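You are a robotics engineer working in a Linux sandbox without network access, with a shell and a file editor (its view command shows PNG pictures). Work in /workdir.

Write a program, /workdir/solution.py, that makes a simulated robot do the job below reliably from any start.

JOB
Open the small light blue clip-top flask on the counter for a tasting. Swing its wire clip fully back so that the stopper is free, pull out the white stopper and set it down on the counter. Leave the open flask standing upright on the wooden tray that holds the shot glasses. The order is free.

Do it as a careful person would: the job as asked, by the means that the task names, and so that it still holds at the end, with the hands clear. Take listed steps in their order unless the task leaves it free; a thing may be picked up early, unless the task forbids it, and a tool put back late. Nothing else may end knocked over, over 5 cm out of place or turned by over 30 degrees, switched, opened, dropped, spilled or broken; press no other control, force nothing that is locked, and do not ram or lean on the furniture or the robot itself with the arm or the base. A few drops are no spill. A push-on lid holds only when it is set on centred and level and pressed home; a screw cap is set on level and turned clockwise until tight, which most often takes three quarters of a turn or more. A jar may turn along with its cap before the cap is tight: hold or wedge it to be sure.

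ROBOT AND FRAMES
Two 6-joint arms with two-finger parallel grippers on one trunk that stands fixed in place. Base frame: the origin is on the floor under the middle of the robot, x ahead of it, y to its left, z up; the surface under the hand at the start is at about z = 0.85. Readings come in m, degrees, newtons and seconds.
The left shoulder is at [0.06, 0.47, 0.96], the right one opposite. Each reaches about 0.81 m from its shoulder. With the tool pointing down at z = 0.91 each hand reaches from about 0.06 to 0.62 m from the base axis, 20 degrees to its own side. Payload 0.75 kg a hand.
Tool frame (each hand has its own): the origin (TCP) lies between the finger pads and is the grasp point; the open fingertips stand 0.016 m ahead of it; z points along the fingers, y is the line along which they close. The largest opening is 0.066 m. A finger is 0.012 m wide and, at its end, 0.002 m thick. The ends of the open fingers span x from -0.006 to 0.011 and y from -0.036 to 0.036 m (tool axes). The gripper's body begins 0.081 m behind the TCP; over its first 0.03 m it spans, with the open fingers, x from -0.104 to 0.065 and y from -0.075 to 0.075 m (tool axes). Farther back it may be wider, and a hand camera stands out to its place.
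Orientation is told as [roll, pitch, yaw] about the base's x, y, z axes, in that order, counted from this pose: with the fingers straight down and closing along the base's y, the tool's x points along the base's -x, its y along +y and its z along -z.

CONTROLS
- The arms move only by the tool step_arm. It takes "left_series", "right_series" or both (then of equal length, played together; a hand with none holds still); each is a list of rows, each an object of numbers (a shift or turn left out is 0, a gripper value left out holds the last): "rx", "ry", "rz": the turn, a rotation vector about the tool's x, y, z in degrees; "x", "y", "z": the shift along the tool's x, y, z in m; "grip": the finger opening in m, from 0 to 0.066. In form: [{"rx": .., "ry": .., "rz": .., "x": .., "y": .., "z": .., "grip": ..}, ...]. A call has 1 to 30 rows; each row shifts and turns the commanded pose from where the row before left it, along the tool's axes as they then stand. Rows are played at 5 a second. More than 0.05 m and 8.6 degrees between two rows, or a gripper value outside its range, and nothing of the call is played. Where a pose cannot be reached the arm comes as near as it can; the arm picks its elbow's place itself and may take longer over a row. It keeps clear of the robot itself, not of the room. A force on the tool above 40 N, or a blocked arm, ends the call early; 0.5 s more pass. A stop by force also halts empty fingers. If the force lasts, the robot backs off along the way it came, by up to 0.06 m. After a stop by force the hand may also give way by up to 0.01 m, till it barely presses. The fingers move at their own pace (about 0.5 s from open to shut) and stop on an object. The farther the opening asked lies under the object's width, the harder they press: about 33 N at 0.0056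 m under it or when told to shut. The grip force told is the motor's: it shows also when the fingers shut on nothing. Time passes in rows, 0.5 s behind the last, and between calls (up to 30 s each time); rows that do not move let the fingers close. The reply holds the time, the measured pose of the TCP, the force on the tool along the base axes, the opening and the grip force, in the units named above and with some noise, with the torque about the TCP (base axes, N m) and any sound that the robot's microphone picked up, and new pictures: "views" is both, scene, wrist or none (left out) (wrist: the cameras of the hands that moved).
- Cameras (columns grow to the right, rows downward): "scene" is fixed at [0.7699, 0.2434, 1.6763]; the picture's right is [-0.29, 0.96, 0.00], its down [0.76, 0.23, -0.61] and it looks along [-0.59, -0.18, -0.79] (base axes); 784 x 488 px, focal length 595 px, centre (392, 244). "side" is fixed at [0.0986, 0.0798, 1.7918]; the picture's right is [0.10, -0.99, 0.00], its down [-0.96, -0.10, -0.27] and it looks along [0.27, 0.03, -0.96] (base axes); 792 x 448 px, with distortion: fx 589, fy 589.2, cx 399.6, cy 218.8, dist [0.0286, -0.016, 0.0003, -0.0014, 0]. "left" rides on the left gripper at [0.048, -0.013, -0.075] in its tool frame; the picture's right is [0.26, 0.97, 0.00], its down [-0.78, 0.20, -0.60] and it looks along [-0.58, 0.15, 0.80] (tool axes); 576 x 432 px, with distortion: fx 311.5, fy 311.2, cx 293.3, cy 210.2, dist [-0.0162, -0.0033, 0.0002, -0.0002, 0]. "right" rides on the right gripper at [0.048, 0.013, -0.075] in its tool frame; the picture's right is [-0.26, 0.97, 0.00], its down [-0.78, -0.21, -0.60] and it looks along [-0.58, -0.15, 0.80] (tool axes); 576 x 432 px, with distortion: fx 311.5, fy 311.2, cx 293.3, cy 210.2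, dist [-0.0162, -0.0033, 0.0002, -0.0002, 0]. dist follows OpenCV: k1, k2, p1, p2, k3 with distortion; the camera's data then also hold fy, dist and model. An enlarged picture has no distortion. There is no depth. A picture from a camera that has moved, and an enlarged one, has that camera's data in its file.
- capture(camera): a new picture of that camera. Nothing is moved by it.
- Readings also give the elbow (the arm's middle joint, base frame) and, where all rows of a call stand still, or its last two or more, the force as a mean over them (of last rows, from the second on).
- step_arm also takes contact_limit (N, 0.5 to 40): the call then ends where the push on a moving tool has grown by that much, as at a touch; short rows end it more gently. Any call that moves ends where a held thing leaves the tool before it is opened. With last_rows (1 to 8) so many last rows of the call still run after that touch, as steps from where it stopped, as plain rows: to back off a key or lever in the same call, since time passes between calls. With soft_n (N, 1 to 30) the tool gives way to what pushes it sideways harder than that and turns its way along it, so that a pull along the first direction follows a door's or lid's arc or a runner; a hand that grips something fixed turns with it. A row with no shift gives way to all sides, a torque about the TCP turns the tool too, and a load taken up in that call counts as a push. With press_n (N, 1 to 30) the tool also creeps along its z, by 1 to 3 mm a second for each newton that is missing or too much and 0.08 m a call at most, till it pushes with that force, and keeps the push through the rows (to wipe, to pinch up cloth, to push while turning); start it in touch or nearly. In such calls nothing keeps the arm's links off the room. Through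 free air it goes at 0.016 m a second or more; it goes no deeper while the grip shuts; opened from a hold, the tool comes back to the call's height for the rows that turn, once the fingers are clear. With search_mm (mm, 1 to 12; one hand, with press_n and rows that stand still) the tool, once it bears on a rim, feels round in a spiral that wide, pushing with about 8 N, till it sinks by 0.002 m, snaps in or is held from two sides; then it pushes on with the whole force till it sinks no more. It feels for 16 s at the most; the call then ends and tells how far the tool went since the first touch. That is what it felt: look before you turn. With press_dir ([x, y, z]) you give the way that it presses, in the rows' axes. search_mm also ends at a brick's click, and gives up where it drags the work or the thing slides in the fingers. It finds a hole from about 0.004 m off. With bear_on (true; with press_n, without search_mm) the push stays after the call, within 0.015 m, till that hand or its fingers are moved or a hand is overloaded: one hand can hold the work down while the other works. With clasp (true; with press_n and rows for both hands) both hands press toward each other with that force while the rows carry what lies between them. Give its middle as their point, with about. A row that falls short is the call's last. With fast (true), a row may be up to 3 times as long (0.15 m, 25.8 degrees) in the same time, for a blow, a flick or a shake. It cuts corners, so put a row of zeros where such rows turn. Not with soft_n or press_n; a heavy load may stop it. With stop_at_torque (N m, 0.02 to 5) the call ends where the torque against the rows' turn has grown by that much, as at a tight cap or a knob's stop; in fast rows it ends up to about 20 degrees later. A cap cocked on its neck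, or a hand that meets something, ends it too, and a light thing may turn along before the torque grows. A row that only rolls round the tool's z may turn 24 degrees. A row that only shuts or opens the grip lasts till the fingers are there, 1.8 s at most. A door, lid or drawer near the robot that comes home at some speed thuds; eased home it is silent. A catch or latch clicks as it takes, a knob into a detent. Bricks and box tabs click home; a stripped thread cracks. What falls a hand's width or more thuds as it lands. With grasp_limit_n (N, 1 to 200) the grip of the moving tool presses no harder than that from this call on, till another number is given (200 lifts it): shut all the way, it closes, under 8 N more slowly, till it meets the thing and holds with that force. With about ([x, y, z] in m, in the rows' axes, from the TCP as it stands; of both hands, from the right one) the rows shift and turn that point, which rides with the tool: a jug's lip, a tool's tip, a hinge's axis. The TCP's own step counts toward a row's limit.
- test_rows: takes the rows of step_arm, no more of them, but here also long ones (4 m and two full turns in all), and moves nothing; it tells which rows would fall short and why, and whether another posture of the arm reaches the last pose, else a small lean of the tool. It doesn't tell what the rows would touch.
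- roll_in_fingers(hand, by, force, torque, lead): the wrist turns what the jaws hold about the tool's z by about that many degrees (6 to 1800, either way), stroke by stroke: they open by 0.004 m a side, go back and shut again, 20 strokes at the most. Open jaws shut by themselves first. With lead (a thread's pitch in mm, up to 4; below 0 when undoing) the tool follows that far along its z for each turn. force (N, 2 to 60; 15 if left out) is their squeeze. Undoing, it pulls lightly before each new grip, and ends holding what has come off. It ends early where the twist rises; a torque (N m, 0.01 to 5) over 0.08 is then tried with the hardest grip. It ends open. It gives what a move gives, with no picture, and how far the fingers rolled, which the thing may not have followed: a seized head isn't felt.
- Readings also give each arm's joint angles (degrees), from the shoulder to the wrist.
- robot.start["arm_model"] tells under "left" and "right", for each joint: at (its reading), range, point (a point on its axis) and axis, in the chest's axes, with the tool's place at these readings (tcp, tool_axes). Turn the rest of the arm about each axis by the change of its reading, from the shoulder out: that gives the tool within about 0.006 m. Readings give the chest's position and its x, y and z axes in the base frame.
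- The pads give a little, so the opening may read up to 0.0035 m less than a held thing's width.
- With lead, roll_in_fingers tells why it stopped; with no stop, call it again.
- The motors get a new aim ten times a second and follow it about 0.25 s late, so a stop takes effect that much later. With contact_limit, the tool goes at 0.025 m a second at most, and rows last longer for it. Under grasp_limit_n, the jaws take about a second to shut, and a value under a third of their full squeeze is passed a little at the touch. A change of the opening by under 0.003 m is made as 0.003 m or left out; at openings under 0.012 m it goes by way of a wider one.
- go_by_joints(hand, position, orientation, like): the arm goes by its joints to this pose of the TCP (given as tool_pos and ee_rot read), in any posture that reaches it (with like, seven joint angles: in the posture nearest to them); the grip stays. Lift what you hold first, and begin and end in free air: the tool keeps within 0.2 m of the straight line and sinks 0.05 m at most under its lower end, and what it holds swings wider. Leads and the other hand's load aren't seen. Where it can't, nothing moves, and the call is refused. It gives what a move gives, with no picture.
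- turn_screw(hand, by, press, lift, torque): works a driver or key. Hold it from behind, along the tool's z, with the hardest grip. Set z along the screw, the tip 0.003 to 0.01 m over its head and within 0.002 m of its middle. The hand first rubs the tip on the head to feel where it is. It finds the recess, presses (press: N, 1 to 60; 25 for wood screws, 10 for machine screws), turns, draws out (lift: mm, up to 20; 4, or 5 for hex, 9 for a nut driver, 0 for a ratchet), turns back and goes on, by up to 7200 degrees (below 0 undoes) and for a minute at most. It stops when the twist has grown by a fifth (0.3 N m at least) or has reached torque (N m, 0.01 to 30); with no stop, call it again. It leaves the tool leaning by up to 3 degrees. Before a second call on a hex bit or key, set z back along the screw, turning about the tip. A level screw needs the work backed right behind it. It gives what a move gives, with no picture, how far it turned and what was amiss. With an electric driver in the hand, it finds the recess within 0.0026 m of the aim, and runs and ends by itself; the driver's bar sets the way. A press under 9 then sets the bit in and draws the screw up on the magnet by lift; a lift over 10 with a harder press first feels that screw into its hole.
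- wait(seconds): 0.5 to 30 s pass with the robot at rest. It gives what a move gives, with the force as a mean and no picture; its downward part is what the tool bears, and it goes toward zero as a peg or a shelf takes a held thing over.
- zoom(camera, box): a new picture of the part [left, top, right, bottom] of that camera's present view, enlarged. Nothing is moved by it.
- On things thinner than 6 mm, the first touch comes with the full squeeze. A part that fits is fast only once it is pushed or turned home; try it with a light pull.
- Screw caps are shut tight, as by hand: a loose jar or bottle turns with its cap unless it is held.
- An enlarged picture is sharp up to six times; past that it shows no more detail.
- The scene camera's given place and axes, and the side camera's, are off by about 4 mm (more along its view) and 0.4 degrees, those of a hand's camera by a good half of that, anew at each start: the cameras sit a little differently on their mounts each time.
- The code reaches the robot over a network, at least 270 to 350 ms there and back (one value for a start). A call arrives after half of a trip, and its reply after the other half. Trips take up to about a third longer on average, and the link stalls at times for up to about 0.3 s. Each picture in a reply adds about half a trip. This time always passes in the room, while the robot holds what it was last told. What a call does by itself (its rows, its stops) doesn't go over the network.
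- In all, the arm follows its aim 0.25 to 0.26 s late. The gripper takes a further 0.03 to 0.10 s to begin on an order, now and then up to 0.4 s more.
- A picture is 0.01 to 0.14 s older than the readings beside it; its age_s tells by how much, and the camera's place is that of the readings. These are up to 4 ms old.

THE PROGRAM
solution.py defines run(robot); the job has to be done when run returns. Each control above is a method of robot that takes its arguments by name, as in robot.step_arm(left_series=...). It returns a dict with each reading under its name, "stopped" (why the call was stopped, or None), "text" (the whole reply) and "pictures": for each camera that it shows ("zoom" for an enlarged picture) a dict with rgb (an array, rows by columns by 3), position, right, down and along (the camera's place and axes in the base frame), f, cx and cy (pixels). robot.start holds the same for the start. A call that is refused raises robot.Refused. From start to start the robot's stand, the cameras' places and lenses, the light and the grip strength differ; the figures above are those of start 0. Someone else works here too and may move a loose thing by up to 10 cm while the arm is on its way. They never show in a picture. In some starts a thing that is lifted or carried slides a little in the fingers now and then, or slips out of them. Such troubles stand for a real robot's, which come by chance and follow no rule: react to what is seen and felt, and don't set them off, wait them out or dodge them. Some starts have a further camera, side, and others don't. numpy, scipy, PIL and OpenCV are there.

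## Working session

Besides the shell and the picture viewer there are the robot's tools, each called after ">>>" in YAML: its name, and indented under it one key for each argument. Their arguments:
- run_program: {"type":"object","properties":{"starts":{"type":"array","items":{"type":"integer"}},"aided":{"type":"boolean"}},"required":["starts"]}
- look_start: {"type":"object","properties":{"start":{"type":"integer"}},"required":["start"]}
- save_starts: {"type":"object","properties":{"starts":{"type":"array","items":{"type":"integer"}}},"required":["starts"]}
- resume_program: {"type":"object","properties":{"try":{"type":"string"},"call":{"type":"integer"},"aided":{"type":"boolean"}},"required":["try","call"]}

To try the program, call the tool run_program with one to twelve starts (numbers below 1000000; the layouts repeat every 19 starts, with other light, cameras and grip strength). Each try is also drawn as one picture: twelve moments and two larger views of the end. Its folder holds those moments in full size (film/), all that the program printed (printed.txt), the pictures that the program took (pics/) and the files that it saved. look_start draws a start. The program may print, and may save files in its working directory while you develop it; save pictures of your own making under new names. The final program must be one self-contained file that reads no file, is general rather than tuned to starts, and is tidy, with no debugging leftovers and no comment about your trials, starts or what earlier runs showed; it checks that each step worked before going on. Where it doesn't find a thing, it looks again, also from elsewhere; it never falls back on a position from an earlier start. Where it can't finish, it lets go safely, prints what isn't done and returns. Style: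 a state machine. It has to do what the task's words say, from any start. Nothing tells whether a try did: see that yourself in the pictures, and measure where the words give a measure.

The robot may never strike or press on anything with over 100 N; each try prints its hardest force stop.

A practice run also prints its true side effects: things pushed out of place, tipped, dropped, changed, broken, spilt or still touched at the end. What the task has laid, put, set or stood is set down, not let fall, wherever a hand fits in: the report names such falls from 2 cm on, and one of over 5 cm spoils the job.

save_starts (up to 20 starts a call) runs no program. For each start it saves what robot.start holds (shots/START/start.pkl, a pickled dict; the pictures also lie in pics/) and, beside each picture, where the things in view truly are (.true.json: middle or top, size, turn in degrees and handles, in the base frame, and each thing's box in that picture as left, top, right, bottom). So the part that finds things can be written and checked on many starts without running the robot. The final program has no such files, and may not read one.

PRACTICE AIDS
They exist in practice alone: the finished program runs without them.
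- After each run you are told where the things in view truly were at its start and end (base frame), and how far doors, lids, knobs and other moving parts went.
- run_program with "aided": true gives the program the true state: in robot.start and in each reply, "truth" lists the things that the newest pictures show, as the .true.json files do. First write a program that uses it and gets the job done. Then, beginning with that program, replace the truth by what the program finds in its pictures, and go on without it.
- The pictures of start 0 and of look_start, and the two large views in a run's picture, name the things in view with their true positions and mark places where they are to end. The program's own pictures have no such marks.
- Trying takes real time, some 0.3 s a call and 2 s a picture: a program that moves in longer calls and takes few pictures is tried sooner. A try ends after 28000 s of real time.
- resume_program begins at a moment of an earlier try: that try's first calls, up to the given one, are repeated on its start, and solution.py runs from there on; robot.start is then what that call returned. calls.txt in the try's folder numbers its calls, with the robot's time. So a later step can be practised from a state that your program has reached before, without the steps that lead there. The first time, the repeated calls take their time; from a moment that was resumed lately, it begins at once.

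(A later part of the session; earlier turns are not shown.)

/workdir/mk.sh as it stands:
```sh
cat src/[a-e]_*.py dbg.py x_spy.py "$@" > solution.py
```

```bash
cd /workdir && sed -n 331,600p src/e_*.py; cat dbg.py x_spy.py x_drop.py tmp/plans.py
```

```text
                 for spot in (self.middle(), self.middle(-0.07)) for heading in range(-180, 180, 30)]
        goal = max(goals, key=lambda pose: min(arm.chain.bend(pose @ held.inverse()),
                                               self.opener.chain.bend(OVER_FALLEN.at(self.opener, flask=pose))))
        arm.go(goal.shifted(0.04 * UP) @ held.inverse())
        arm.move(goal.shifted(-0.025 * UP) @ held.inverse())
        self.clear(arm)
        return State.SURVEY

    # ------------------------------------------------------------ looking

    @property
    def parts(self):
        return (BODY,) if self.stopper_out else (BODY, STOPPER)

    @property
    def clip_back(self):
        """Whether the clip was last seen at its stop; without the stopper to go by, its angle is less sure."""
        return self.clip > CLIP_BACK - 5.0 * self.stopper_out

    def overview(self):
        return {camera: self.rig.view(camera) for camera in self.rig.fixed}

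    def vantages(self):
        """Yields the fixed cameras' pictures with the arms out of the way, then with a hand's from several places."""
        for arm in self.arms:
            self.park(arm)
        self.views = self.overview()
        yield self.views
        for arm, y in ((self.opener, -0.15), (self.holder, 0.15), (self.holder, 0.3)):
            arm.move(Pose(np.array([0.28, y, 1.11]), TOOL_DOWN))
            yield {**self.overview(), arm.side: self.rig.view(arm.side)}
            self.park(arm)

    def spot_flask(self, views):
        """The flask, standing or lying, as these cameras agree best on it; or None."""
        found = []
        for camera, view in views.items():
            standing, fallen = standing_map(view), fallen_map(view)
            if max(standing.max(), fallen.max()) > 0.25:
                close = self.rig.close_up(camera, view, best_cell(standing) + 0.07 * UP, 0.13)
                fits = (standing_fit(close, self.stood_at(best_cell(standing), 0.0)),
                        fallen_fit(close, Flask(upright(*best_cell(fallen), 0.0), self.clip, self.parts)))
                found += [(fit, charm_way(close, fit.pose)) for fit in fits if fit.seen]
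        groups = [[entry for entry in found if norm(entry[0].top - fit.top) < 0.03] for fit, _ in found]
        if not groups:
            return None
        fits, ways = zip(*max(groups, key=lambda group: sum(self.credit(fit) for fit, _ in group)))
        return facing(max(fits, key=lambda fit: fit.score), sum(ways))

    def credit(self, flask):
        """How far a fit is believed: less for each time that a hand's camera has looked there in vain."""
        return flask.score * 0.7 ** sum(norm(top - flask.top) < 0.03 for top in self.misses)

    def stood_at(self, place, heading):
        """The flask as it would stand at this place, on the counter or on the tray."""
        floor = COUNTER_Z + TRAY_FLOOR * (beyond_tray(self.tray, place) < 0.0)
        return Flask(upright(*place[:2], floor, heading), self.clip, self.parts + (WIRE,))

    def close_ups(self, flask):
        return [self.rig.close_up(camera, view, flask.pose(0.08 * UP), 0.11) for camera, view in self.views.items()]

    def sighted(self):
        """Where the held flask stands by the fixed cameras, or else by the holder's own estimate."""
        guess = self.stood_at(self.holder.flask.top, self.holder.flask.pose.heading)
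        fits = [standing_fit(view, guess, [guess.pose.heading]) for view in self.close_ups(guess)]
        tops = [fit.top for fit in fits if fit.seen] or [guess.top]
        return guess.pose.shifted((np.mean(tops, axis=0) - guess.top) * [1.0, 1.0, 0.0])

    def look(self, arm, spread, reach=0.02, clip=False):
        """Renews an arm's estimate of the flask with its camera; with clip, also the clip's angle."""
        wire_known = not (clip or arm.holding or arm.flask.pose.tilt > 30.0)
        view = self.rig.view(arm.side)
        flask = rough_fit(view, Flask(arm.flask.pose, self.clip, self.parts + (WIRE,) * wire_known), spread, reach)
        views = [view, self.rig.close_up(arm.side, view, flask.pose([0.006, 0.0, 0.125]), 0.045)]
        flask = fit_flask(views, flask, spread, (1.5, 1.0, 0.7, 0.5, 0.4))
        if not flask.seen:
            self.misses.append(arm.flask.top)
            raise Trouble(f"the {arm.side} camera does not find the flask where it was")
        if clip:
            flask = fit_clip(views, flask)
            if flask.match[WIRE] < 0.22:
                raise Trouble(f"the {arm.side} camera does not make out the clip")
            self.clip = float(np.clip(flask.clip, 0.0, CLIP_OPEN))
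        arm.flask = flask
        return flask

    def look_in_hand(self):
        """Sees how the flask now sits in the holder's fingers."""
        holder = self.holder
        if not holder.holding:
            raise Trouble("the flask has left the fingers")
        holder.flask = replace(holder.flask, pose=holder.pose @ self.held)
        self.held = holder.pose.inverse() @ self.look(holder, IN_HAND).pose

    def middle(self, aside=0.0, allowed=True):
        """A bare place of the counter between the arms, clear of the tray."""
        wish = 0.5 * (self.holder.chain.shoulder + self.opener.chain.shoulder) + [0.35, aside - 0.05, 0.0]
        return free_spot(self.views.values(), wish, allowed & (beyond_tray(self.tray, COUNTER) > 0.09))

    # ------------------------------------------------------------ moving the hands

    @staticmethod
    def easiest(choices):
        """Of (arm, pose, ...) choices the first that is easy to reach, else the least stretched; None if none will do."""
        bends = [min(arm.chain.bend(pose), EASY_BEND) for arm, pose, *_ in choices]
        return choices[int(np.argmax(bends))] if max(bends) > LEAST_BEND else None

    def easy_axes(self):
        """Tool axes with which the opener reaches the flask's top, as steep as can be; None if it does not."""
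        opener = self.opener
        heading = heading_of(opener.flask.top - opener.chain.shoulder) + 13.0
        choice = self.easiest([(opener, AT_STOPPER.aimed(opener, aim(heading, dip))) for dip in range(45, 12, -8)])
        return choice[1].R if choice else None

    @staticmethod
    def travel(arm, goal):
        """Goes to a pose by a way that lies above all that stands on the counter."""
        arm.move(raised(arm.pose, TRAVEL_Z), raised(goal, TRAVEL_Z), goal)

    @staticmethod
    def park(arm):
        """Draws an empty hand back and up, and out of the other's way."""
        if arm.pose.p[2] < TRAVEL_Z:
            back = arm.pose.backed(0.06)
            try:
                arm.move(back, raised(back, TRAVEL_Z).shifted(-0.02 * arm.outward))
            except Trouble:
                arm.move(raised(arm.pose, TRAVEL_Z).shifted(-0.1 * arm.outward))
        inward = -np.sign(arm.chain.shoulder[1])
        arm.go(Pose(np.append(arm.chain.shoulder[:2] + [0.24, 0.2 * inward], TRAVEL_Z + 0.04), aim(70.0 * inward, 50.0)))

    def clear(self, arm):
        """Sets down what a hand holds, a lifted flask where it last stood, and parks the hand."""
        if arm.holding:
            if arm is self.holder and self.held:
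                self.move_flask(raised(self.standing, (arm.pose @ self.held).p[2]))
            arm.touch_down(0.25)
        if arm.opening < WIDE_OPEN - 0.003:
            arm.let_go()
        if arm is self.holder:
            self.held = None
        self.park(arm)

    def home_in(self, arm, stance):
        """Moves and looks in turn until the tool has its place at the flask."""
        for share in (1.0, 0.8, 0.6, 0.6):
            place = arm.pose.toward(stance.aimed(arm, arm.pose.R), share).p
            arm.move(Pose(place, arm.goal.R), speed=0.05, within=0.0015)
            self.look(arm, STEADY)
            miss = norm(stance.aimed(arm, arm.pose.R).p - arm.pose.p)
            if miss < 0.002:
                break
        if miss > 0.004:
            raise Trouble(f"the {arm.side} hand does not get to its place at the flask")

    def strain(self, loads, travel):
        """Puts pairs of forces on the opener and the holder in turn; tells whether they parted by that travel."""
        holder, opener = self.arms
        goal = opener.pose.p - holder.pose.p + travel
        holder.stay()
        opener.stay()
        with suppress(Trouble):
            for push, brace in loads:
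                self.rig.play({opener: opener.bearing(push), holder: holder.bearing(brace)})
                if (opener.pose.p - holder.pose.p - goal) @ travel > 0.0:
                    break
        self.rig.relax(holder, opener)
        return (opener.pose.p - holder.pose.p - goal + 0.2 * travel) @ travel > 0.0

    # ------------------------------------------------------------ moving the flask

    def take_flask(self, stance, clip=False):
        """Closes the holder on the flask, anew if it holds it, and presses the flask lightly on what it stands on."""
        holder = self.holder
        if holder.holding:
            holder.let_go()
            self.look(holder, JOSTLED)
        holder.move(stance.at(holder, back=0.01))
        self.look(holder, NEAR, clip=clip)
        self.home_in(holder, stance)
        self.standing = holder.flask.pose
        self.held = holder.pose.inverse() @ self.standing
        if not (holder.grasp() and holder.touch_down(0.015, LIGHT_TOUCH)):
            raise Trouble("the fingers missed the flask")

    def take_body(self, clip=False):
        """Takes the flask by the body; higher up, if too wide an opening tells that a finger lies on the charm."""
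        for _ in range(3):
            self.take_flask(self.body_grip, clip)
            if self.holder.opening < BODY_OPENING:
                break
            self.body_grip = replace(AT_BODY, z=min(self.body_grip.z + 1.0, AT_BODY.z + 3.0))

    def pick_fallen(self, arm, stance):
        """Lifts the fallen flask by its narrow sides; gives its pose in the tool's frame."""
        arm.go(raised(stance.at(arm).backed(0.1), COUNTER_Z + 0.13))
        self.look(arm, UNSURE, reach=0.06)
        arm.move(stance.at(arm).backed(0.045))
        self.look(arm, JOSTLED)
        if not arm.feel(*(stance.at(arm).backed(back) for back in np.linspace(0.036, 0.004, 5))):
            raise Trouble("something is in the way to the fallen flask")
        self.home_in(arm, stance)
        arm.touch_down(0.02, LIGHT_TOUCH)
        arm.move(arm.pose.shifted(0.002 * UP))
        held = arm.pose.inverse() @ arm.flask.pose
        if not arm.grasp():
            raise Trouble("the fingers missed the fallen flask")
        arm.move(arm.pose.shifted(0.1 * UP))
        return held

    def move_flask(self, *poses):
        self.holder.move(*(pose @ self.held.inverse() for pose in poses), speed=0.06)

    def lift_flask(self, height):
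        self.move_flask(self.standing.shifted(height * UP))
        self.look_in_hand()
        self.move_flask(self.standing.shifted(height * UP))

    def carried(self, foot, spot):
        """The standing pose moved from foot to spot, and turned with the waist so that the wrist keeps its posture."""
        shoulder = self.holder.chain.shoulder
        swing = turn((heading_of(spot - shoulder) - heading_of(foot - shoulder)) * UP)
        return self.standing.turned(swing, foot).shifted(spot - foot)

    def set_down(self, goal):
        self.move_flask(goal.shifted(LOW_LIFT * UP))
        self.look_in_hand()
        self.move_flask(goal.shifted(0.015 * UP))
        self.land(0.045, FIRM_TOUCH)

    def straighten(self):
        """Stands the flask at its place again after a push has moved it and turned it in the fingers."""
        self.look_in_hand()
        lifted = self.standing.shifted(0.008 * UP)
        self.move_flask(Pose(np.append(self.holder.flask.pose.p[:2], lifted.p[2]), lifted.R), lifted)
        self.land(0.025, LIGHT_TOUCH)

    def land(self, depth, lag):
        """Lowers the held flask until it stands."""
        if not self.holder.touch_down(depth, lag):
            raise Trouble("the flask met nothing to stand on")
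        self.standing = self.holder.pose @ self.held
        self.holder.flask = replace(self.holder.flask, pose=self.standing)

    def suits_both(self, pose):
        """Whether the hands can work on the flask from opposite sides where it stands."""
        bends = [arm.chain.bend(stance.at(arm, flask=pose)) for arm, stance in zip(self.arms, (AT_BODY, AT_STOPPER))]
        return abs(pose.R[0, 0]) > 0.9 and beyond_tray(self.tray, pose.p) > 0.06 and min(bends) > EASY_BEND

    def bring_to_middle(self):
        """Stands the flask on a bare place between the arms, with its hinge pointing from one to the other."""
        self.park(self.opener)
        foot, spot = self.sighted().p, self.middle()
        square = turn(-0.5 * wrap(2.0 * self.standing.heading) * UP)
        goal = Pose(self.carried(foot, spot).p, square @ self.standing.R)
        height = CARRY_LIFT if beyond_tray(self.tray, np.linspace(foot, spot)).min() < 0.05 else LOW_LIFT
        self.lift_flask(height)
        self.move_flask(goal.shifted(height * UP))
        self.set_down(goal)
        if self.clip < CLIP_FREE:
            self.take_flask(AT_NECK)
        else:
            self.take_body()


def run(robot):
    Job(robot).run()
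def draw(view,flask,k=1.0,crop=None,text=''):
    im=cv2.resize(view.rgb[:,:,::-1],None,fx=k,fy=k,interpolation=cv2.INTER_CUBIC)
    allp=[]
    for part,col in zip((BODY,STOPPER,WIRE),((0,0,255),(0,200,0),(255,0,255))):
        if part not in flask.parts: continue
        pts,n=part_line(view,flask,part)
        for u in (view.project(flask.pose(pts))+.5)*k-.5:
            cv2.circle(im,tuple(int(a) for a in np.clip(u,-9999,9999)*16),20,col,-1,cv2.LINE_AA,4); allp.append(u)
    if crop:
        allp=np.clip(allp,0,im.shape[1::-1]); c=(allp.min(0)+allp.max(0))/2; h=max(np.ptp(allp,axis=0).max()*1.25,60)
        im=cv2.resize(cv2.getRectSubPix(im,(int(h),int(h)),tuple(map(float,np.clip(c,0,np.array(im.shape[1::-1])-1)))),(crop,crop),interpolation=cv2.INTER_AREA)
    t=text+' %.2f %.2f %.2f c%.0f'%(*flask.match,flask.clip)
    cv2.putText(im,t,(3,14),0,.45,(0,0,0),3); cv2.putText(im,t,(3,14),0,.45,(0,255,255),1)
    return im
def grid(ims,cols,out):
    ims=list(ims)
    while len(ims)%cols: ims.append(np.zeros_like(ims[0]))
    cv2.imwrite(out,np.vstack([np.hstack(ims[i:i+cols]) for i in range(0,len(ims),cols)]))


import pickle, builtins, traceback
np.set_printoptions(suppress=True,linewidth=200,precision=4)
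def log(*a): builtins.print(*a,file=open('log.txt','a'))
I=lambda v,k=1:' '.join('%.0f'%(a*k) for a in v)
J=lambda v,k=1:'['+' '.join('%.1f'%(a*k) for a in v)+']'
class Spy:
    def __init__(s,robot): s.r=robot; s.start=robot.start; s.Refused=robot.Refused; s.n=0; s.last=robot.start; s.views=[]
    def thing(s,name):
        for t in s.last.get('truth',[]):
            if name in t['name']: return t
    def __getattr__(s,name):
        def call(**kw):
            r=getattr(s.r,name)(**kw); s.n+=1; s.last=r
            heard=[l for l in r['text'].split('\n') if 'sound' in l or 'heard' in l]
            if name=='step_arm':
                f,c,st=s.thing('flask'),s.thing('wire clip'),s.thing('stopper')
                log('%d t%.0f'%(s.n,r['t']),*['%s%d [%s] F[%s] w%.1f g%.1f'%(h[0].upper(),len(kw[h+'_series']),I(r[h+'_tool_pos'],1000),I(r[h+'_contact_force']),r[h+'_gripper_width']*1000,r[h+'_grasp_force']) for h in ('left','right') if h+'_series' in kw],
                    '| f[%s] y%.0f t%s'%(I(f['centre'],1000),f['yaw'],f['tilt']) if f else '', 'c%.1f'%c['now'] if c else '', 's[%s] %s'%(I(st['centre'],1000),st.get('tilt')) if st else '', r['stopped'] or '', *heard)
            elif name=='go_by_joints': h=kw['hand']; log('%d t%.0f GO'%(s.n,r['t']),h,I(r[h+'_tool_pos'],1000),'j',I(r[h+'_joint angles']),r['stopped'] or '',*heard)
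            elif heard: log(s.n,name,*heard)
            return r
        return call
def _wrap():
    for st in State:
        if st is State.DONE: continue
        def make(name,fn):
            def w(self):
                log('STATE',name,'call',self.rig.robot.n)
                try: return fn(self)
                except self.failures as e: log('TROUBLE',name,e); raise
            return w
        setattr(Job,st.value,make(st.value,getattr(Job,st.value)))
    view=Rig.view
    def v(self,*a,**k):
        r=view(self,*a,**k); self.robot.views=self.robot.views[-1:]+[r]; return r
    Rig.view=v
    look=Job.look
    def l(self,arm,spread,*a,**k):
        g=arm.flask; S=self.rig.robot; c0=self.clip
        try: return look(self,arm,spread,*a,**k)
        finally:
            f=replace(arm.flask,clip=self.clip); cv2.imwrite('look%03d.png'%S.n,draw(S.views[0],f,2,450,'%d %s'%(S.n,arm.side)))
            T=lambda f:(f.pose.p,f.pose.R,f.clip,f.parts)
            enc=lambda v:dict(rgb=cv2.imencode('.png',v.rgb)[1],f=v.f,cx=v.centre[0]+.5,cy=v.centre[1]+.5,position=v.camera.p,right=v.camera.R[:,0],down=v.camera.R[:,1],along=v.camera.R[:,2])
            pickle.dump(dict(tag='',side=arm.side,tool=(arm.pose.p,arm.pose.R),opening=arm.opening,guess=T(replace(g,clip=c0)),fit=T(f),spread=spread,k=k,out=self.stopper_out,pics=[enc(v) for v in S.views],truth=[S.last.get('truth')]),open('look%03d.pkl'%S.n,'wb'))
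            t=f.pose.inverse()@arm.pose
            log('  look',S.n,arm.side[0],'d',J(f.top-g.top,1000),'r',J(turn_of(f.pose.R@g.pose.R.T)),'m',I(f.match,100),'clip %.0f'%self.clip,'tool',J(t.p,1000),'h%.0f'%heading_of(t.R[:,2]))
    Job.look=l
    sf=Job.spot_flask
    def s(self,*a):
        f=sf(self,*a); log('  FLASK',f and (I(f.pose.p,1000),round(f.pose.heading),'t%d'%f.pose.tilt,I(f.match,100))); return f
    Job.spot_flask=s
    si=Job.sighted
    def s2(self):
        r=si(self); log('  SIGHT',I(r.p,1000)); return r
    Job.sighted=s2
    G=globals(); ft,fs=find_tray,free_spot
    def t(*a):
        r=ft(*a); log('  TRAY',r and I(r.p,1000),r and round(r.heading)); return r
    def p(*a):
        r=fs(*a); log('  SPOT',I(r,1000),'wish',I(a[1],1000)); return r
    fst=find_stopper
    def q(*a):
        r=fst(*a); log('  STOPPER',r if r is None else I(r,1000)); return r
    G['find_tray'],G['free_spot'],G['find_stopper']=t,p,q
_wrap()
def run(robot):
    j=Job(Spy(robot)); log('mounts',J(j.holder.mount,1000),J(j.opener.mount,1000)); j.run(); log('END trims',J(j.holder.trim),J(j.opener.trim))

# practice only: mishaps made on purpose, chosen by the start's own first reading
def _mishaps():
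    seen={}
    get=Spy.__getattr__
    def g(s,name):
        call=get(s,name)
        def c(**kw):
            st,side,nth,frac=s.plan
            rows=kw.get(side+'_series')
            if name=='step_arm' and s.state==st and rows and len(rows)>6 and not s.done:
                s.cnt+=1
                if s.cnt==nth:
                    s.done=True; k=max(int(len(rows)*frac),1); log('MISHAP',s.plan)
                    call(**{side+'_series':rows[:k]+[{'x':0.},{'grip':.066},{'x':0.},{'x':0.},{'x':0.}]})
                    r=dict(call(**{side+'_series':[{'x':0.}]})); a=s.job.rig.arms[side]; a.read(r)
                    r=dict(get(s,'go_by_joints')(hand=side,position=r[side+'_tool_pos'],orientation=r[side+'_ee_rot'],like=r[side+'_joint angles'])); r['stopped']='made to drop'; return r
            return call(**kw)
        return c
    Spy.__getattr__=g
    for st in State:
        if st is State.DONE: continue
        def make(name,fn):
            def w(self): self.rig.robot.state=name; return fn(self)
            return w
        setattr(Job,st.value,make(st.value,getattr(Job,st.value)))
_mishaps()
def run(robot):
    import os,re
    key=int(abs(robot.start['pictures']['scene']['position'][0])*1e4)
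    s=Spy(robot); s.plan=PLANS[key%len(PLANS)]; s.cnt=0; s.done=False; s.state=''
    if (key//7)%2: s.start=dict(robot.start); s.start['pictures']={k:v for k,v in robot.start['pictures'].items() if k!='side'}; log('NO SIDE')
    j=s.job=Job(s); j.run(); log('END')
PLANS=[('carry','left',2,.3),('carry','left',2,.6),('carry','left',2,.95),('lay_stopper','right',1,.25),('lay_stopper','right',1,.55),('lay_stopper','right',1,.8)]
```

```bash
cd /workdir && sh mk.sh && python3 -c "import solution" && cat sm.py cl.py seg.sh
```

```text
import sys,glob,re
for d in sorted(glob.glob('runs/%s_start*'%sys.argv[1]),key=lambda d:int(d.split('start')[1])):
    L=open(d+'/log.txt').read().split('\n'); o=[]
    for l in L:
        if l.startswith('STATE'): w=l.split(); o.append(''.join(p[:3].title() for p in w[1].split('_'))+w[3])
        elif l.startswith('TROUBLE'): o.append('<<'+l[8:70]+'>>')
        elif 'FLASK' in l: o.append(re.sub("[',]",'',l[8:]))
        elif 'TRAY' in l: o.append('T('+l[7:].replace(' 850','')+')')
        elif 'heard' in l: o.append('*'+l.split('heard')[1][2:22]+'*')
        elif 'stopped' in l: o.append('!stop'+l.split()[0])
    print(d[5:],' '.join(o))
import sys,glob,re
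for d in sorted(glob.glob('runs/%s_start*'%sys.argv[1])):
    o=[]
    for a in open(d+'/log.txt').read().split('STATE ')[1:]:
        c=re.findall(r' c(-?[\d.]+)',a); t=re.findall(r' t(\d+) c',a); F=[sum(float(x)**2 for x in f.split())**.5 for f in re.findall(r'F\[(.*?)\]',a)]
        if c and a[:3] not in('sur','app'): o.append('%s c%.0f t%d F%.0f'%(a[:3],float(c[-1]),max(map(int,t)),max(F)))
    print(d[14:],' | '.join(o))
# seg.sh run_start a b : log between calls, compact
awk -v a=$2 -v b=$3 '/^[0-9]+ t/{n=$1} /^  look/{n=$2} n>=a && n<=b' runs/$1/log.txt | sed -E 's/^([0-9]+) t[0-9]+ /\1 /; s/ g0\.[0-9]//g' | cut -c1-${4:-160}
```

>>> run_program:
  starts: [41,42,43,44,45,46]
  aided: true

```text
start 41: the program ran to its end; ended at 336 s after 227 calls; force stops 0; side effects: none; picture: runs/035_start41/film.png
truly, at the start (base frame, m): wire clip middle [0.39, -0.06, 0.988], turned to 0.0 degrees (shut 0.0, open 85.0); blue clip top flask middle [0.386, -0.06, 0.92], turned -90.0 degrees; wooden tray middle [0.43, 0.2, 0.881], turned -90.0 degrees; bottle stopper middle [0.39, -0.06, 0.991], turned -90.0 degrees; shot glass middle [0.39, 0.31, 0.889], turned -90.0 degrees; shot glass middle [0.49, 0.31, 0.889], turned -90.0 degrees; certificate card middle [0.53, -0.36, 0.85], its own corners [[0.499, -0.293, 0.85], [0.485, -0.419, 0.85], [0.561, -0.427, 0.85], [0.574, -0.301, 0.85]], 100% lying open
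truly, at the end (base frame, m): wire clip middle [0.384, 0.143, 0.975], turned to 85.0 degrees (shut 0.0, open 85.0); blue clip top flask middle [0.403, 0.15, 0.929], turned -70.0 degrees; wooden tray middle [0.43, 0.2, 0.881], turned -90.0 degrees; shot glass middle [0.39, 0.31, 0.889], turned -90.0 degrees; shot glass middle [0.49, 0.31, 0.889], turned -90.0 degrees; bottle stopper middle [0.448, -0.064, 0.858], turned -84.0 degrees; certificate card middle [0.53, -0.36, 0.85], its own corners [[0.499, -0.293, 0.85], [0.485, -0.419, 0.85], [0.561, -0.427, 0.85], [0.574, -0.301, 0.85]], 100% lying open; top base unit drawer middle [0.429, -0.405, 0.735], slid to 0.0 (shut 0.0, open 0.475); certificate card middle [0.55, -0.5, 0.85], its own corners [[0.508, -0.439, 0.85], [0.516, -0.566, 0.85], [0.592, -0.561, 0.85], [0.583, -0.434, 0.85]], 100% lying open
truly, parts that move: wire clip turns from 0 (shut) to 85 (open) degrees: 0 at the start, 0 to 85 on the way, 85 at the end; top base unit drawer slides from 0 (shut) to 475 (open) mm: 0 at the start, 0 to 0 on the way, 0 at the end; second base unit drawer slides from 0 (shut) to 475 (open) mm: 0 at the start, 0 to 0 on the way, 0 at the end

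start 42: the program ran to its end; ended at 425 s after 309 calls; force stops 0; side effects: none; picture: runs/035_start42/film.png
truly, at the start (base frame, m): wire clip middle [0.49, -0.01, 0.988], turned to 0.0 degrees (shut 0.0, open 85.0); blue clip top flask middle [0.486, -0.01, 0.92], turned -90.0 degrees; wooden tray middle [0.53, 0.25, 0.881], turned -90.0 degrees; bottle stopper middle [0.49, -0.01, 0.991], turned -90.0 degrees; shot glass middle [0.49, 0.36, 0.889], turned -90.0 degrees
truly, at the end (base frame, m): wire clip middle [0.463, 0.14, 0.975], turned to 84.9 degrees (shut 0.0, open 85.0); blue clip top flask middle [0.479, 0.152, 0.929], turned -54.0 degrees; wooden tray middle [0.53, 0.25, 0.881], turned -90.0 degrees; shot glass middle [0.49, 0.36, 0.889], turned -90.0 degrees; bottle stopper middle [0.402, -0.036, 0.858], turned -58.0 degrees; shot glass middle [0.59, 0.36, 0.889], turned -90.0 degrees; certificate card middle [0.63, -0.31, 0.85], its own corners [[0.599, -0.243, 0.85], [0.585, -0.369, 0.85], [0.661, -0.377, 0.85], [0.674, -0.251, 0.85]], 100% lying open
truly, parts that move: wire clip turns from 0 (shut) to 85 (open) degrees: 0 at the start, 0 to 85 on the way, 84.9 at the end; top base unit drawer slides from 0 (shut) to 475 (open) mm: 0 at the start, 0 to 0 on the way, 0 at the end

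start 43: the program ran to its end; ended at 294 s after 196 calls; force stops 0; side effects: none; picture: runs/035_start43/film.png
truly, at the start (base frame, m): wire clip middle [0.44, -0.06, 0.988], turned to 0.0 degrees (shut 0.0, open 85.0); blue clip top flask middle [0.436, -0.06, 0.92], turned -90.0 degrees; wooden tray middle [0.48, 0.2, 0.881], turned -90.0 degrees; bottle stopper middle [0.44, -0.06, 0.991], turned -90.0 degrees; shot glass middle [0.44, 0.31, 0.889], turned -90.0 degrees; shot glass middle [0.54, 0.31, 0.889], turned -90.0 degrees; certificate card middle [0.58, -0.36, 0.85], its own corners [[0.549, -0.293, 0.85], [0.536, -0.419, 0.85], [0.611, -0.427, 0.85], [0.624, -0.301, 0.85]], 100% lying open
truly, at the end (base frame, m): wire clip middle [0.426, 0.123, 0.975], turned to 85.0 degrees (shut 0.0, open 85.0); blue clip top flask middle [0.445, 0.13, 0.929], turned -70.0 degrees; wooden tray middle [0.48, 0.2, 0.881], turned -90.0 degrees; shot glass middle [0.44, 0.31, 0.889], turned -90.0 degrees; shot glass middle [0.54, 0.31, 0.889], turned -90.0 degrees; bottle stopper middle [0.38, -0.04, 0.858], turned -72.0 degrees; certificate card middle [0.58, -0.36, 0.85], its own corners [[0.549, -0.293, 0.85], [0.536, -0.419, 0.85], [0.611, -0.427, 0.85], [0.624, -0.301, 0.85]], 100% lying open
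truly, parts that move: wire clip turns from 0 (shut) to 85 (open) degrees: 0 at the start, 0 to 85 on the way, 85 at the end

start 44: the program ran to its end; ended at 573 s after 366 calls; force stops 8, the hardest at 40 N; side effects: flask blue tipped; flask blue was dropped, not set down; picture: runs/035_start44/film.png
truly, at the start (base frame, m): wire clip middle [0.39, -0.06, 0.988], turned to 0.0 degrees (shut 0.0, open 85.0); blue clip top flask middle [0.386, -0.06, 0.92], turned -90.0 degrees; wooden tray middle [0.43, 0.2, 0.881], turned -90.0 degrees; bottle stopper middle [0.39, -0.06, 0.991], turned -90.0 degrees; shot glass middle [0.39, 0.31, 0.889], turned -90.0 degrees; shot glass middle [0.49, 0.31, 0.889], turned -90.0 degrees
truly, at the end (base frame, m): wire clip middle [0.578, -0.146, 0.886], turned to 71.5 degrees (shut 0.0, open 85.0); blue clip top flask middle [0.547, -0.105, 0.867], turned -145.0 degrees; wooden tray middle [0.43, 0.2, 0.881], turned -90.0 degrees; bottle stopper middle [0.588, -0.164, 0.864], turned -145.0 degrees; certificate card middle [0.53, -0.36, 0.85], its own corners [[0.499, -0.293, 0.85], [0.486, -0.419, 0.85], [0.561, -0.427, 0.85], [0.574, -0.301, 0.85]], 100% lying open; gift box middle [0.72, -0.34, 0.898], turned -95.0 degrees; box lid middle [0.72, -0.34, 0.947], turned -95.0 degrees; top base unit drawer middle [0.429, -0.405, 0.735], slid to 0.0 (shut 0.0, open 0.475); shot glass middle [0.49, 0.31, 0.889], turned -90.0 degrees; shot glass middle [0.39, 0.31, 0.889], turned -90.0 degrees; certificate card middle [0.55, -0.5, 0.85], its own corners [[0.508, -0.439, 0.85], [0.517, -0.566, 0.85], [0.592, -0.561, 0.85], [0.583, -0.434, 0.85]], 100% lying open; rubber stamp middle [0.74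, -0.475, 0.889], turned -90.0 degrees; second base unit drawer middle [0.429, -0.405, 0.601], slid to 0.0 (shut 0.0, open 0.475); miniature melon liqueur bottle middle [0.975, -0.017, 0.932], turned -102.0 degrees
truly, parts that move: wire clip turns from 0 (shut) to 85 (open) degrees: 0 at the start, 0 to 85 on the way, 71.5 at the end; top base unit drawer slides from 0 (shut) to 475 (open) mm: 0 at the start, 0 to 0 on the way, 0 at the end; second base unit drawer slides from 0 (shut) to 475 (open) mm: 0 at the start, 0 to 0 on the way, 0 at the end
The left hand could not be drawn back: stopped in row 3 (left hand): the force on the tool passed its limit at 40 N (the readings are from after the stop); the commanded pose is now the measured one
Not finished (the left arm does not reach [ 0.54 -0.1   0.9 ]): the stopper is not out; the stopper is not seen set down on the counter; the open flask is not left standing on the tray

start 45: the program ran to its end; ended at 351 s after 235 calls; force stops 0; side effects: none; picture: runs/035_start45/film.png
truly, at the start (base frame, m): wire clip middle [0.49, -0.01, 0.988], turned to 0.0 degrees (shut 0.0, open 85.0); blue clip top flask middle [0.486, -0.01, 0.92], turned -90.0 degrees; wooden tray middle [0.53, 0.25, 0.881], turned -90.0 degrees; bottle stopper middle [0.49, -0.01, 0.991], turned -90.0 degrees; shot glass middle [0.49, 0.36, 0.889], turned -90.0 degrees; shot glass middle [0.59, 0.36, 0.889], turned -90.0 degrees
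truly, at the end (base frame, m): wire clip middle [0.46, 0.141, 0.975], turned to 85.0 degrees (shut 0.0, open 85.0); blue clip top flask middle [0.478, 0.151, 0.929], turned -62.0 degrees; wooden tray middle [0.53, 0.25, 0.881], turned -90.0 degrees; shot glass middle [0.49, 0.36, 0.889], turned -90.0 degrees; bottle stopper middle [0.413, -0.037, 0.858], turned -65.0 degrees; shot glass middle [0.59, 0.36, 0.889], turned -90.0 degrees; certificate card middle [0.63, -0.31, 0.85], its own corners [[0.599, -0.243, 0.85], [0.586, -0.369, 0.85], [0.661, -0.377, 0.85], [0.674, -0.251, 0.85]], 100% lying open
truly, parts that move: wire clip turns from 0 (shut) to 85 (open) degrees: 0 at the start, 0 to 85 on the way, 85 at the end; top base unit drawer slides from 0 (shut) to 475 (open) mm: 0 at the start, 0 to 0 on the way, 0 at the end

start 46: the program ran to its end; ended at 296 s after 186 calls; force stops 0; side effects: none; picture: runs/035_start46/film.png
truly, at the start (base frame, m): wire clip middle [0.44, -0.06, 0.988], turned to 0.0 degrees (shut 0.0, open 85.0); blue clip top flask middle [0.436, -0.06, 0.92], turned -90.0 degrees; wooden tray middle [0.48, 0.2, 0.881], turned -90.0 degrees; bottle stopper middle [0.44, -0.06, 0.991], turned -90.0 degrees; shot glass middle [0.44, 0.31, 0.889], turned -90.0 degrees; shot glass middle [0.54, 0.31, 0.889], turned -90.0 degrees; certificate card middle [0.58, -0.36, 0.85], its own corners [[0.549, -0.293, 0.85], [0.536, -0.419, 0.85], [0.611, -0.427, 0.85], [0.624, -0.301, 0.85]], 100% lying open
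truly, at the end (base frame, m): wire clip middle [0.413, 0.129, 0.976], turned to 82.8 degrees (shut 0.0, open 85.0); blue clip top flask middle [0.431, 0.137, 0.929], turned -67.0 degrees; wooden tray middle [0.48, 0.2, 0.881], turned -90.0 degrees; shot glass middle [0.44, 0.31, 0.889], turned -90.0 degrees; shot glass middle [0.54, 0.31, 0.889], turned -90.0 degrees; bottle stopper middle [0.403, -0.05, 0.858], turned -72.0 degrees; certificate card middle [0.58, -0.36, 0.85], its own corners [[0.549, -0.293, 0.85], [0.536, -0.419, 0.85], [0.611, -0.427, 0.85], [0.624, -0.301, 0.85]], 100% lying open; top base unit drawer middle [0.479, -0.405, 0.735], slid to 0.0 (shut 0.0, open 0.475)
truly, parts that move: wire clip turns from 0 (shut) to 85 (open) degrees: 0 at the start, 0 to 84.3 on the way, 82.8 at the end; top base unit drawer slides from 0 (shut) to 475 (open) mm: 0 at the start, 0 to 0 on the way, 0 at the end
```

```bash
cd /workdir && python3 sm.py 035; python3 cl.py 035
```

```text
035_start41 Sur0 T(430 202 0) (390 -65 850 180 t0 53 82 44) App6 (390 -65 850 -180 t0 53 82 44) HolNec17 Pre29 RelCat35 HolBod72 SwiCli87 Car110 T(430 200 0) SteFla137 Pre152 SwiCli158 PulSto175 *pop* LaySto197 LeaFla218
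035_start42 Sur0 T(538 250 0) (489 -10 850 178 t0 33 76 40) App6 (489 -10 850 178 t0 33 76 39) HolNec17 Pre30 RelCat74 HolBod106 SwiCli121 SwiCli142 HolBod162 SwiCli177 Car198 T(538 248 0) SteFla224 PulSto255 *pop* LaySto280 LeaFla300
035_start43 Sur0 T(480 204 0) (435 -55 850 -177 t0 57 45 37) App6 (435 -55 850 -179 t0 59 46 36) HolNec17 Pre29 RelCat35 HolBod64 SwiCli79 Car104 T(478 202 0) SteFla130 PulSto145 *pop* LaySto167 LeaFla187
035_start44 Sur0 T(430 202 0) (384 -59 850 178 t0 53 80 47) App6 (384 -59 850 178 t0 53 81 47) HolNec17 Pre27 RelCat33 HolBod60 SwiCli75 Car96 <<carry the flask has left the fingers>> Rec101 *thud* <<recover stopped in row 1 (left hand): the held thing left the >> Rec102 Sur112 T(430 202 0) (384 -14 873 61 t89 78 43 12) StaUp118 DraNea118 !stop144 <<draw_nearer stopped (left hand): the force on the tool passed >> Rec144 *thud* Sur152 T(430 202 0) (366 -28 876 -53 t94 74 54 6) StaUp158 Sur203 T(430 202 0) (458 -43 850 150 t0 51 87 27) App209 (458 -43 850 150 t0 51 87 27) HolBod220 Pre230 SwiCli236 Car257 *thud* <<carry stopped in row 7 (left hand): the held thing left the to>> Rec262 Sur272 T(430 202 0) (497 -43 866 95 t87 70 55 3) StaUp278 DraNea278 <<draw_nearer the left arm does not reach [ 0.54 -0.1   0.89]>> Rec285 Sur289 T(430 202 0) (497 -43 866 95 t87 69 55 3) StaUp295 DraNea295 <<draw_nearer the left arm does not reach [ 0.54 -0.1   0.9 ]>> Rec302 Sur306 T(430 202 0) (496 -43 866 93 t87 69 55 3) StaUp312 DraNea312 <<draw_nearer the left arm does not reach [ 0.54 -0.1   0.89]>> Rec320 !stop323 !stop324 <<recover stopped in row 3 (left hand): the force on the tool pa>> Rec324 !stop327 !stop328 <<recover stopped in row 3 (left hand): the force on the tool pa>> Rec328 !stop331 Sur333 T(430 202 0) (497 -43 866 97 t87 69 55 3) StaUp339 DraNea339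 <<draw_nearer the left arm does not reach [ 0.54 -0.1   0.9 ]>> Rec346 Sur350 T(430 202 0) (497 -43 865 96 t87 69 55 3) StaUp356 DraNea356 <<draw_nearer the left arm does not reach [ 0.54 -0.1   0.9 ]>> !stop365 !stop366
035_start45 Sur0 T(534 254 0) (483 -5 850 180 t0 42 54 28) App6 (483 -5 850 179 t0 41 55 27) HolNec17 Pre28 RelCat73 HolBod101 SwiCli118 Car139 T(534 254 0) SteFla165 PulSto181 *pop* LaySto203 LeaFla226
035_start46 Sur0 T(484 202 0) (434 -56 850 180 t0 51 77 36) App6 (434 -56 850 -180 t0 52 77 37) HolNec17 Pre27 RelCat33 HolBod60 SwiCli75 Car99 T(482 202 0) SteFla122 PulSto138 *pop* LaySto158 LeaFla177
41 hol c0 t2 F20 | pre c0 t1 F10 | rel c16 t4 F27 | hol c16 t2 F21 | swi c82 t1 F18 | car c81 t2 F19 | ste c81 t2 F17 | pre c81 t0 F12 | swi c85 t1 F16 | pul c85 t1 F18 | lay c85 t0 F10 | lea c85 t0 F16
42 hol c0 t1 F23 | pre c-0 t1 F26 | rel c15 t4 F30 | hol c15 t4 F20 | swi c76 t1 F19 | swi c77 t1 F19 | hol c77 t1 F21 | swi c85 t1 F20 | car c85 t1 F19 | ste c85 t5 F17 | pul c85 t0 F22 | lay c85 t0 F12 | lea c85 t0 F17
43 hol c0 t0 F19 | pre c0 t0 F10 | rel c19 t4 F23 | hol c19 t1 F20 | swi c85 t0 F20 | car c85 t1 F20 | ste c85 t2 F15 | pul c85 t1 F22 | lay c85 t0 F11 | lea c85 t0 F16
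44 hol c0 t1 F18 | pre c0 t1 F12 | rel c17 t3 F24 | hol c17 t2 F19 | swi c85 t0 F18 | car c56 t43 F17 | rec c56 t91 F5 | rec c56 t91 F17 | dra c56 t91 F38 | rec c55 t93 F23 | sta c55 t90 F18 | hol c55 t1 F28 | pre c55 t0 F13 | swi c85 t1 F17 | car c72 t90 F17 | rec c72 t90 F24 | dra c72 t90 F35 | rec c72 t90 F35 | dra c72 t90 F37 | rec c72 t90 F33 | dra c72 t90 F35 | rec c72 t90 F36 | rec c72 t90 F35 | rec c72 t90 F32 | dra c72 t90 F36 | rec c72 t90 F33 | dra c72 t90 F35
45 hol c0 t1 F22 | pre c-0 t2 F25 | rel c15 t4 F24 | hol c15 t2 F20 | swi c85 t1 F19 | car c85 t1 F18 | ste c85 t1 F16 | pul c85 t1 F21 | lay c85 t0 F12 | lea c85 t0 F16
46 hol c0 t0 F19 | pre c0 t0 F13 | rel c13 t4 F27 | hol c12 t3 F20 | swi c84 t0 F21 | car c84 t2 F19 | ste c83 t2 F15 | pul c83 t0 F19 | lay c83 t0 F12 | lea c83 t0 F16
```

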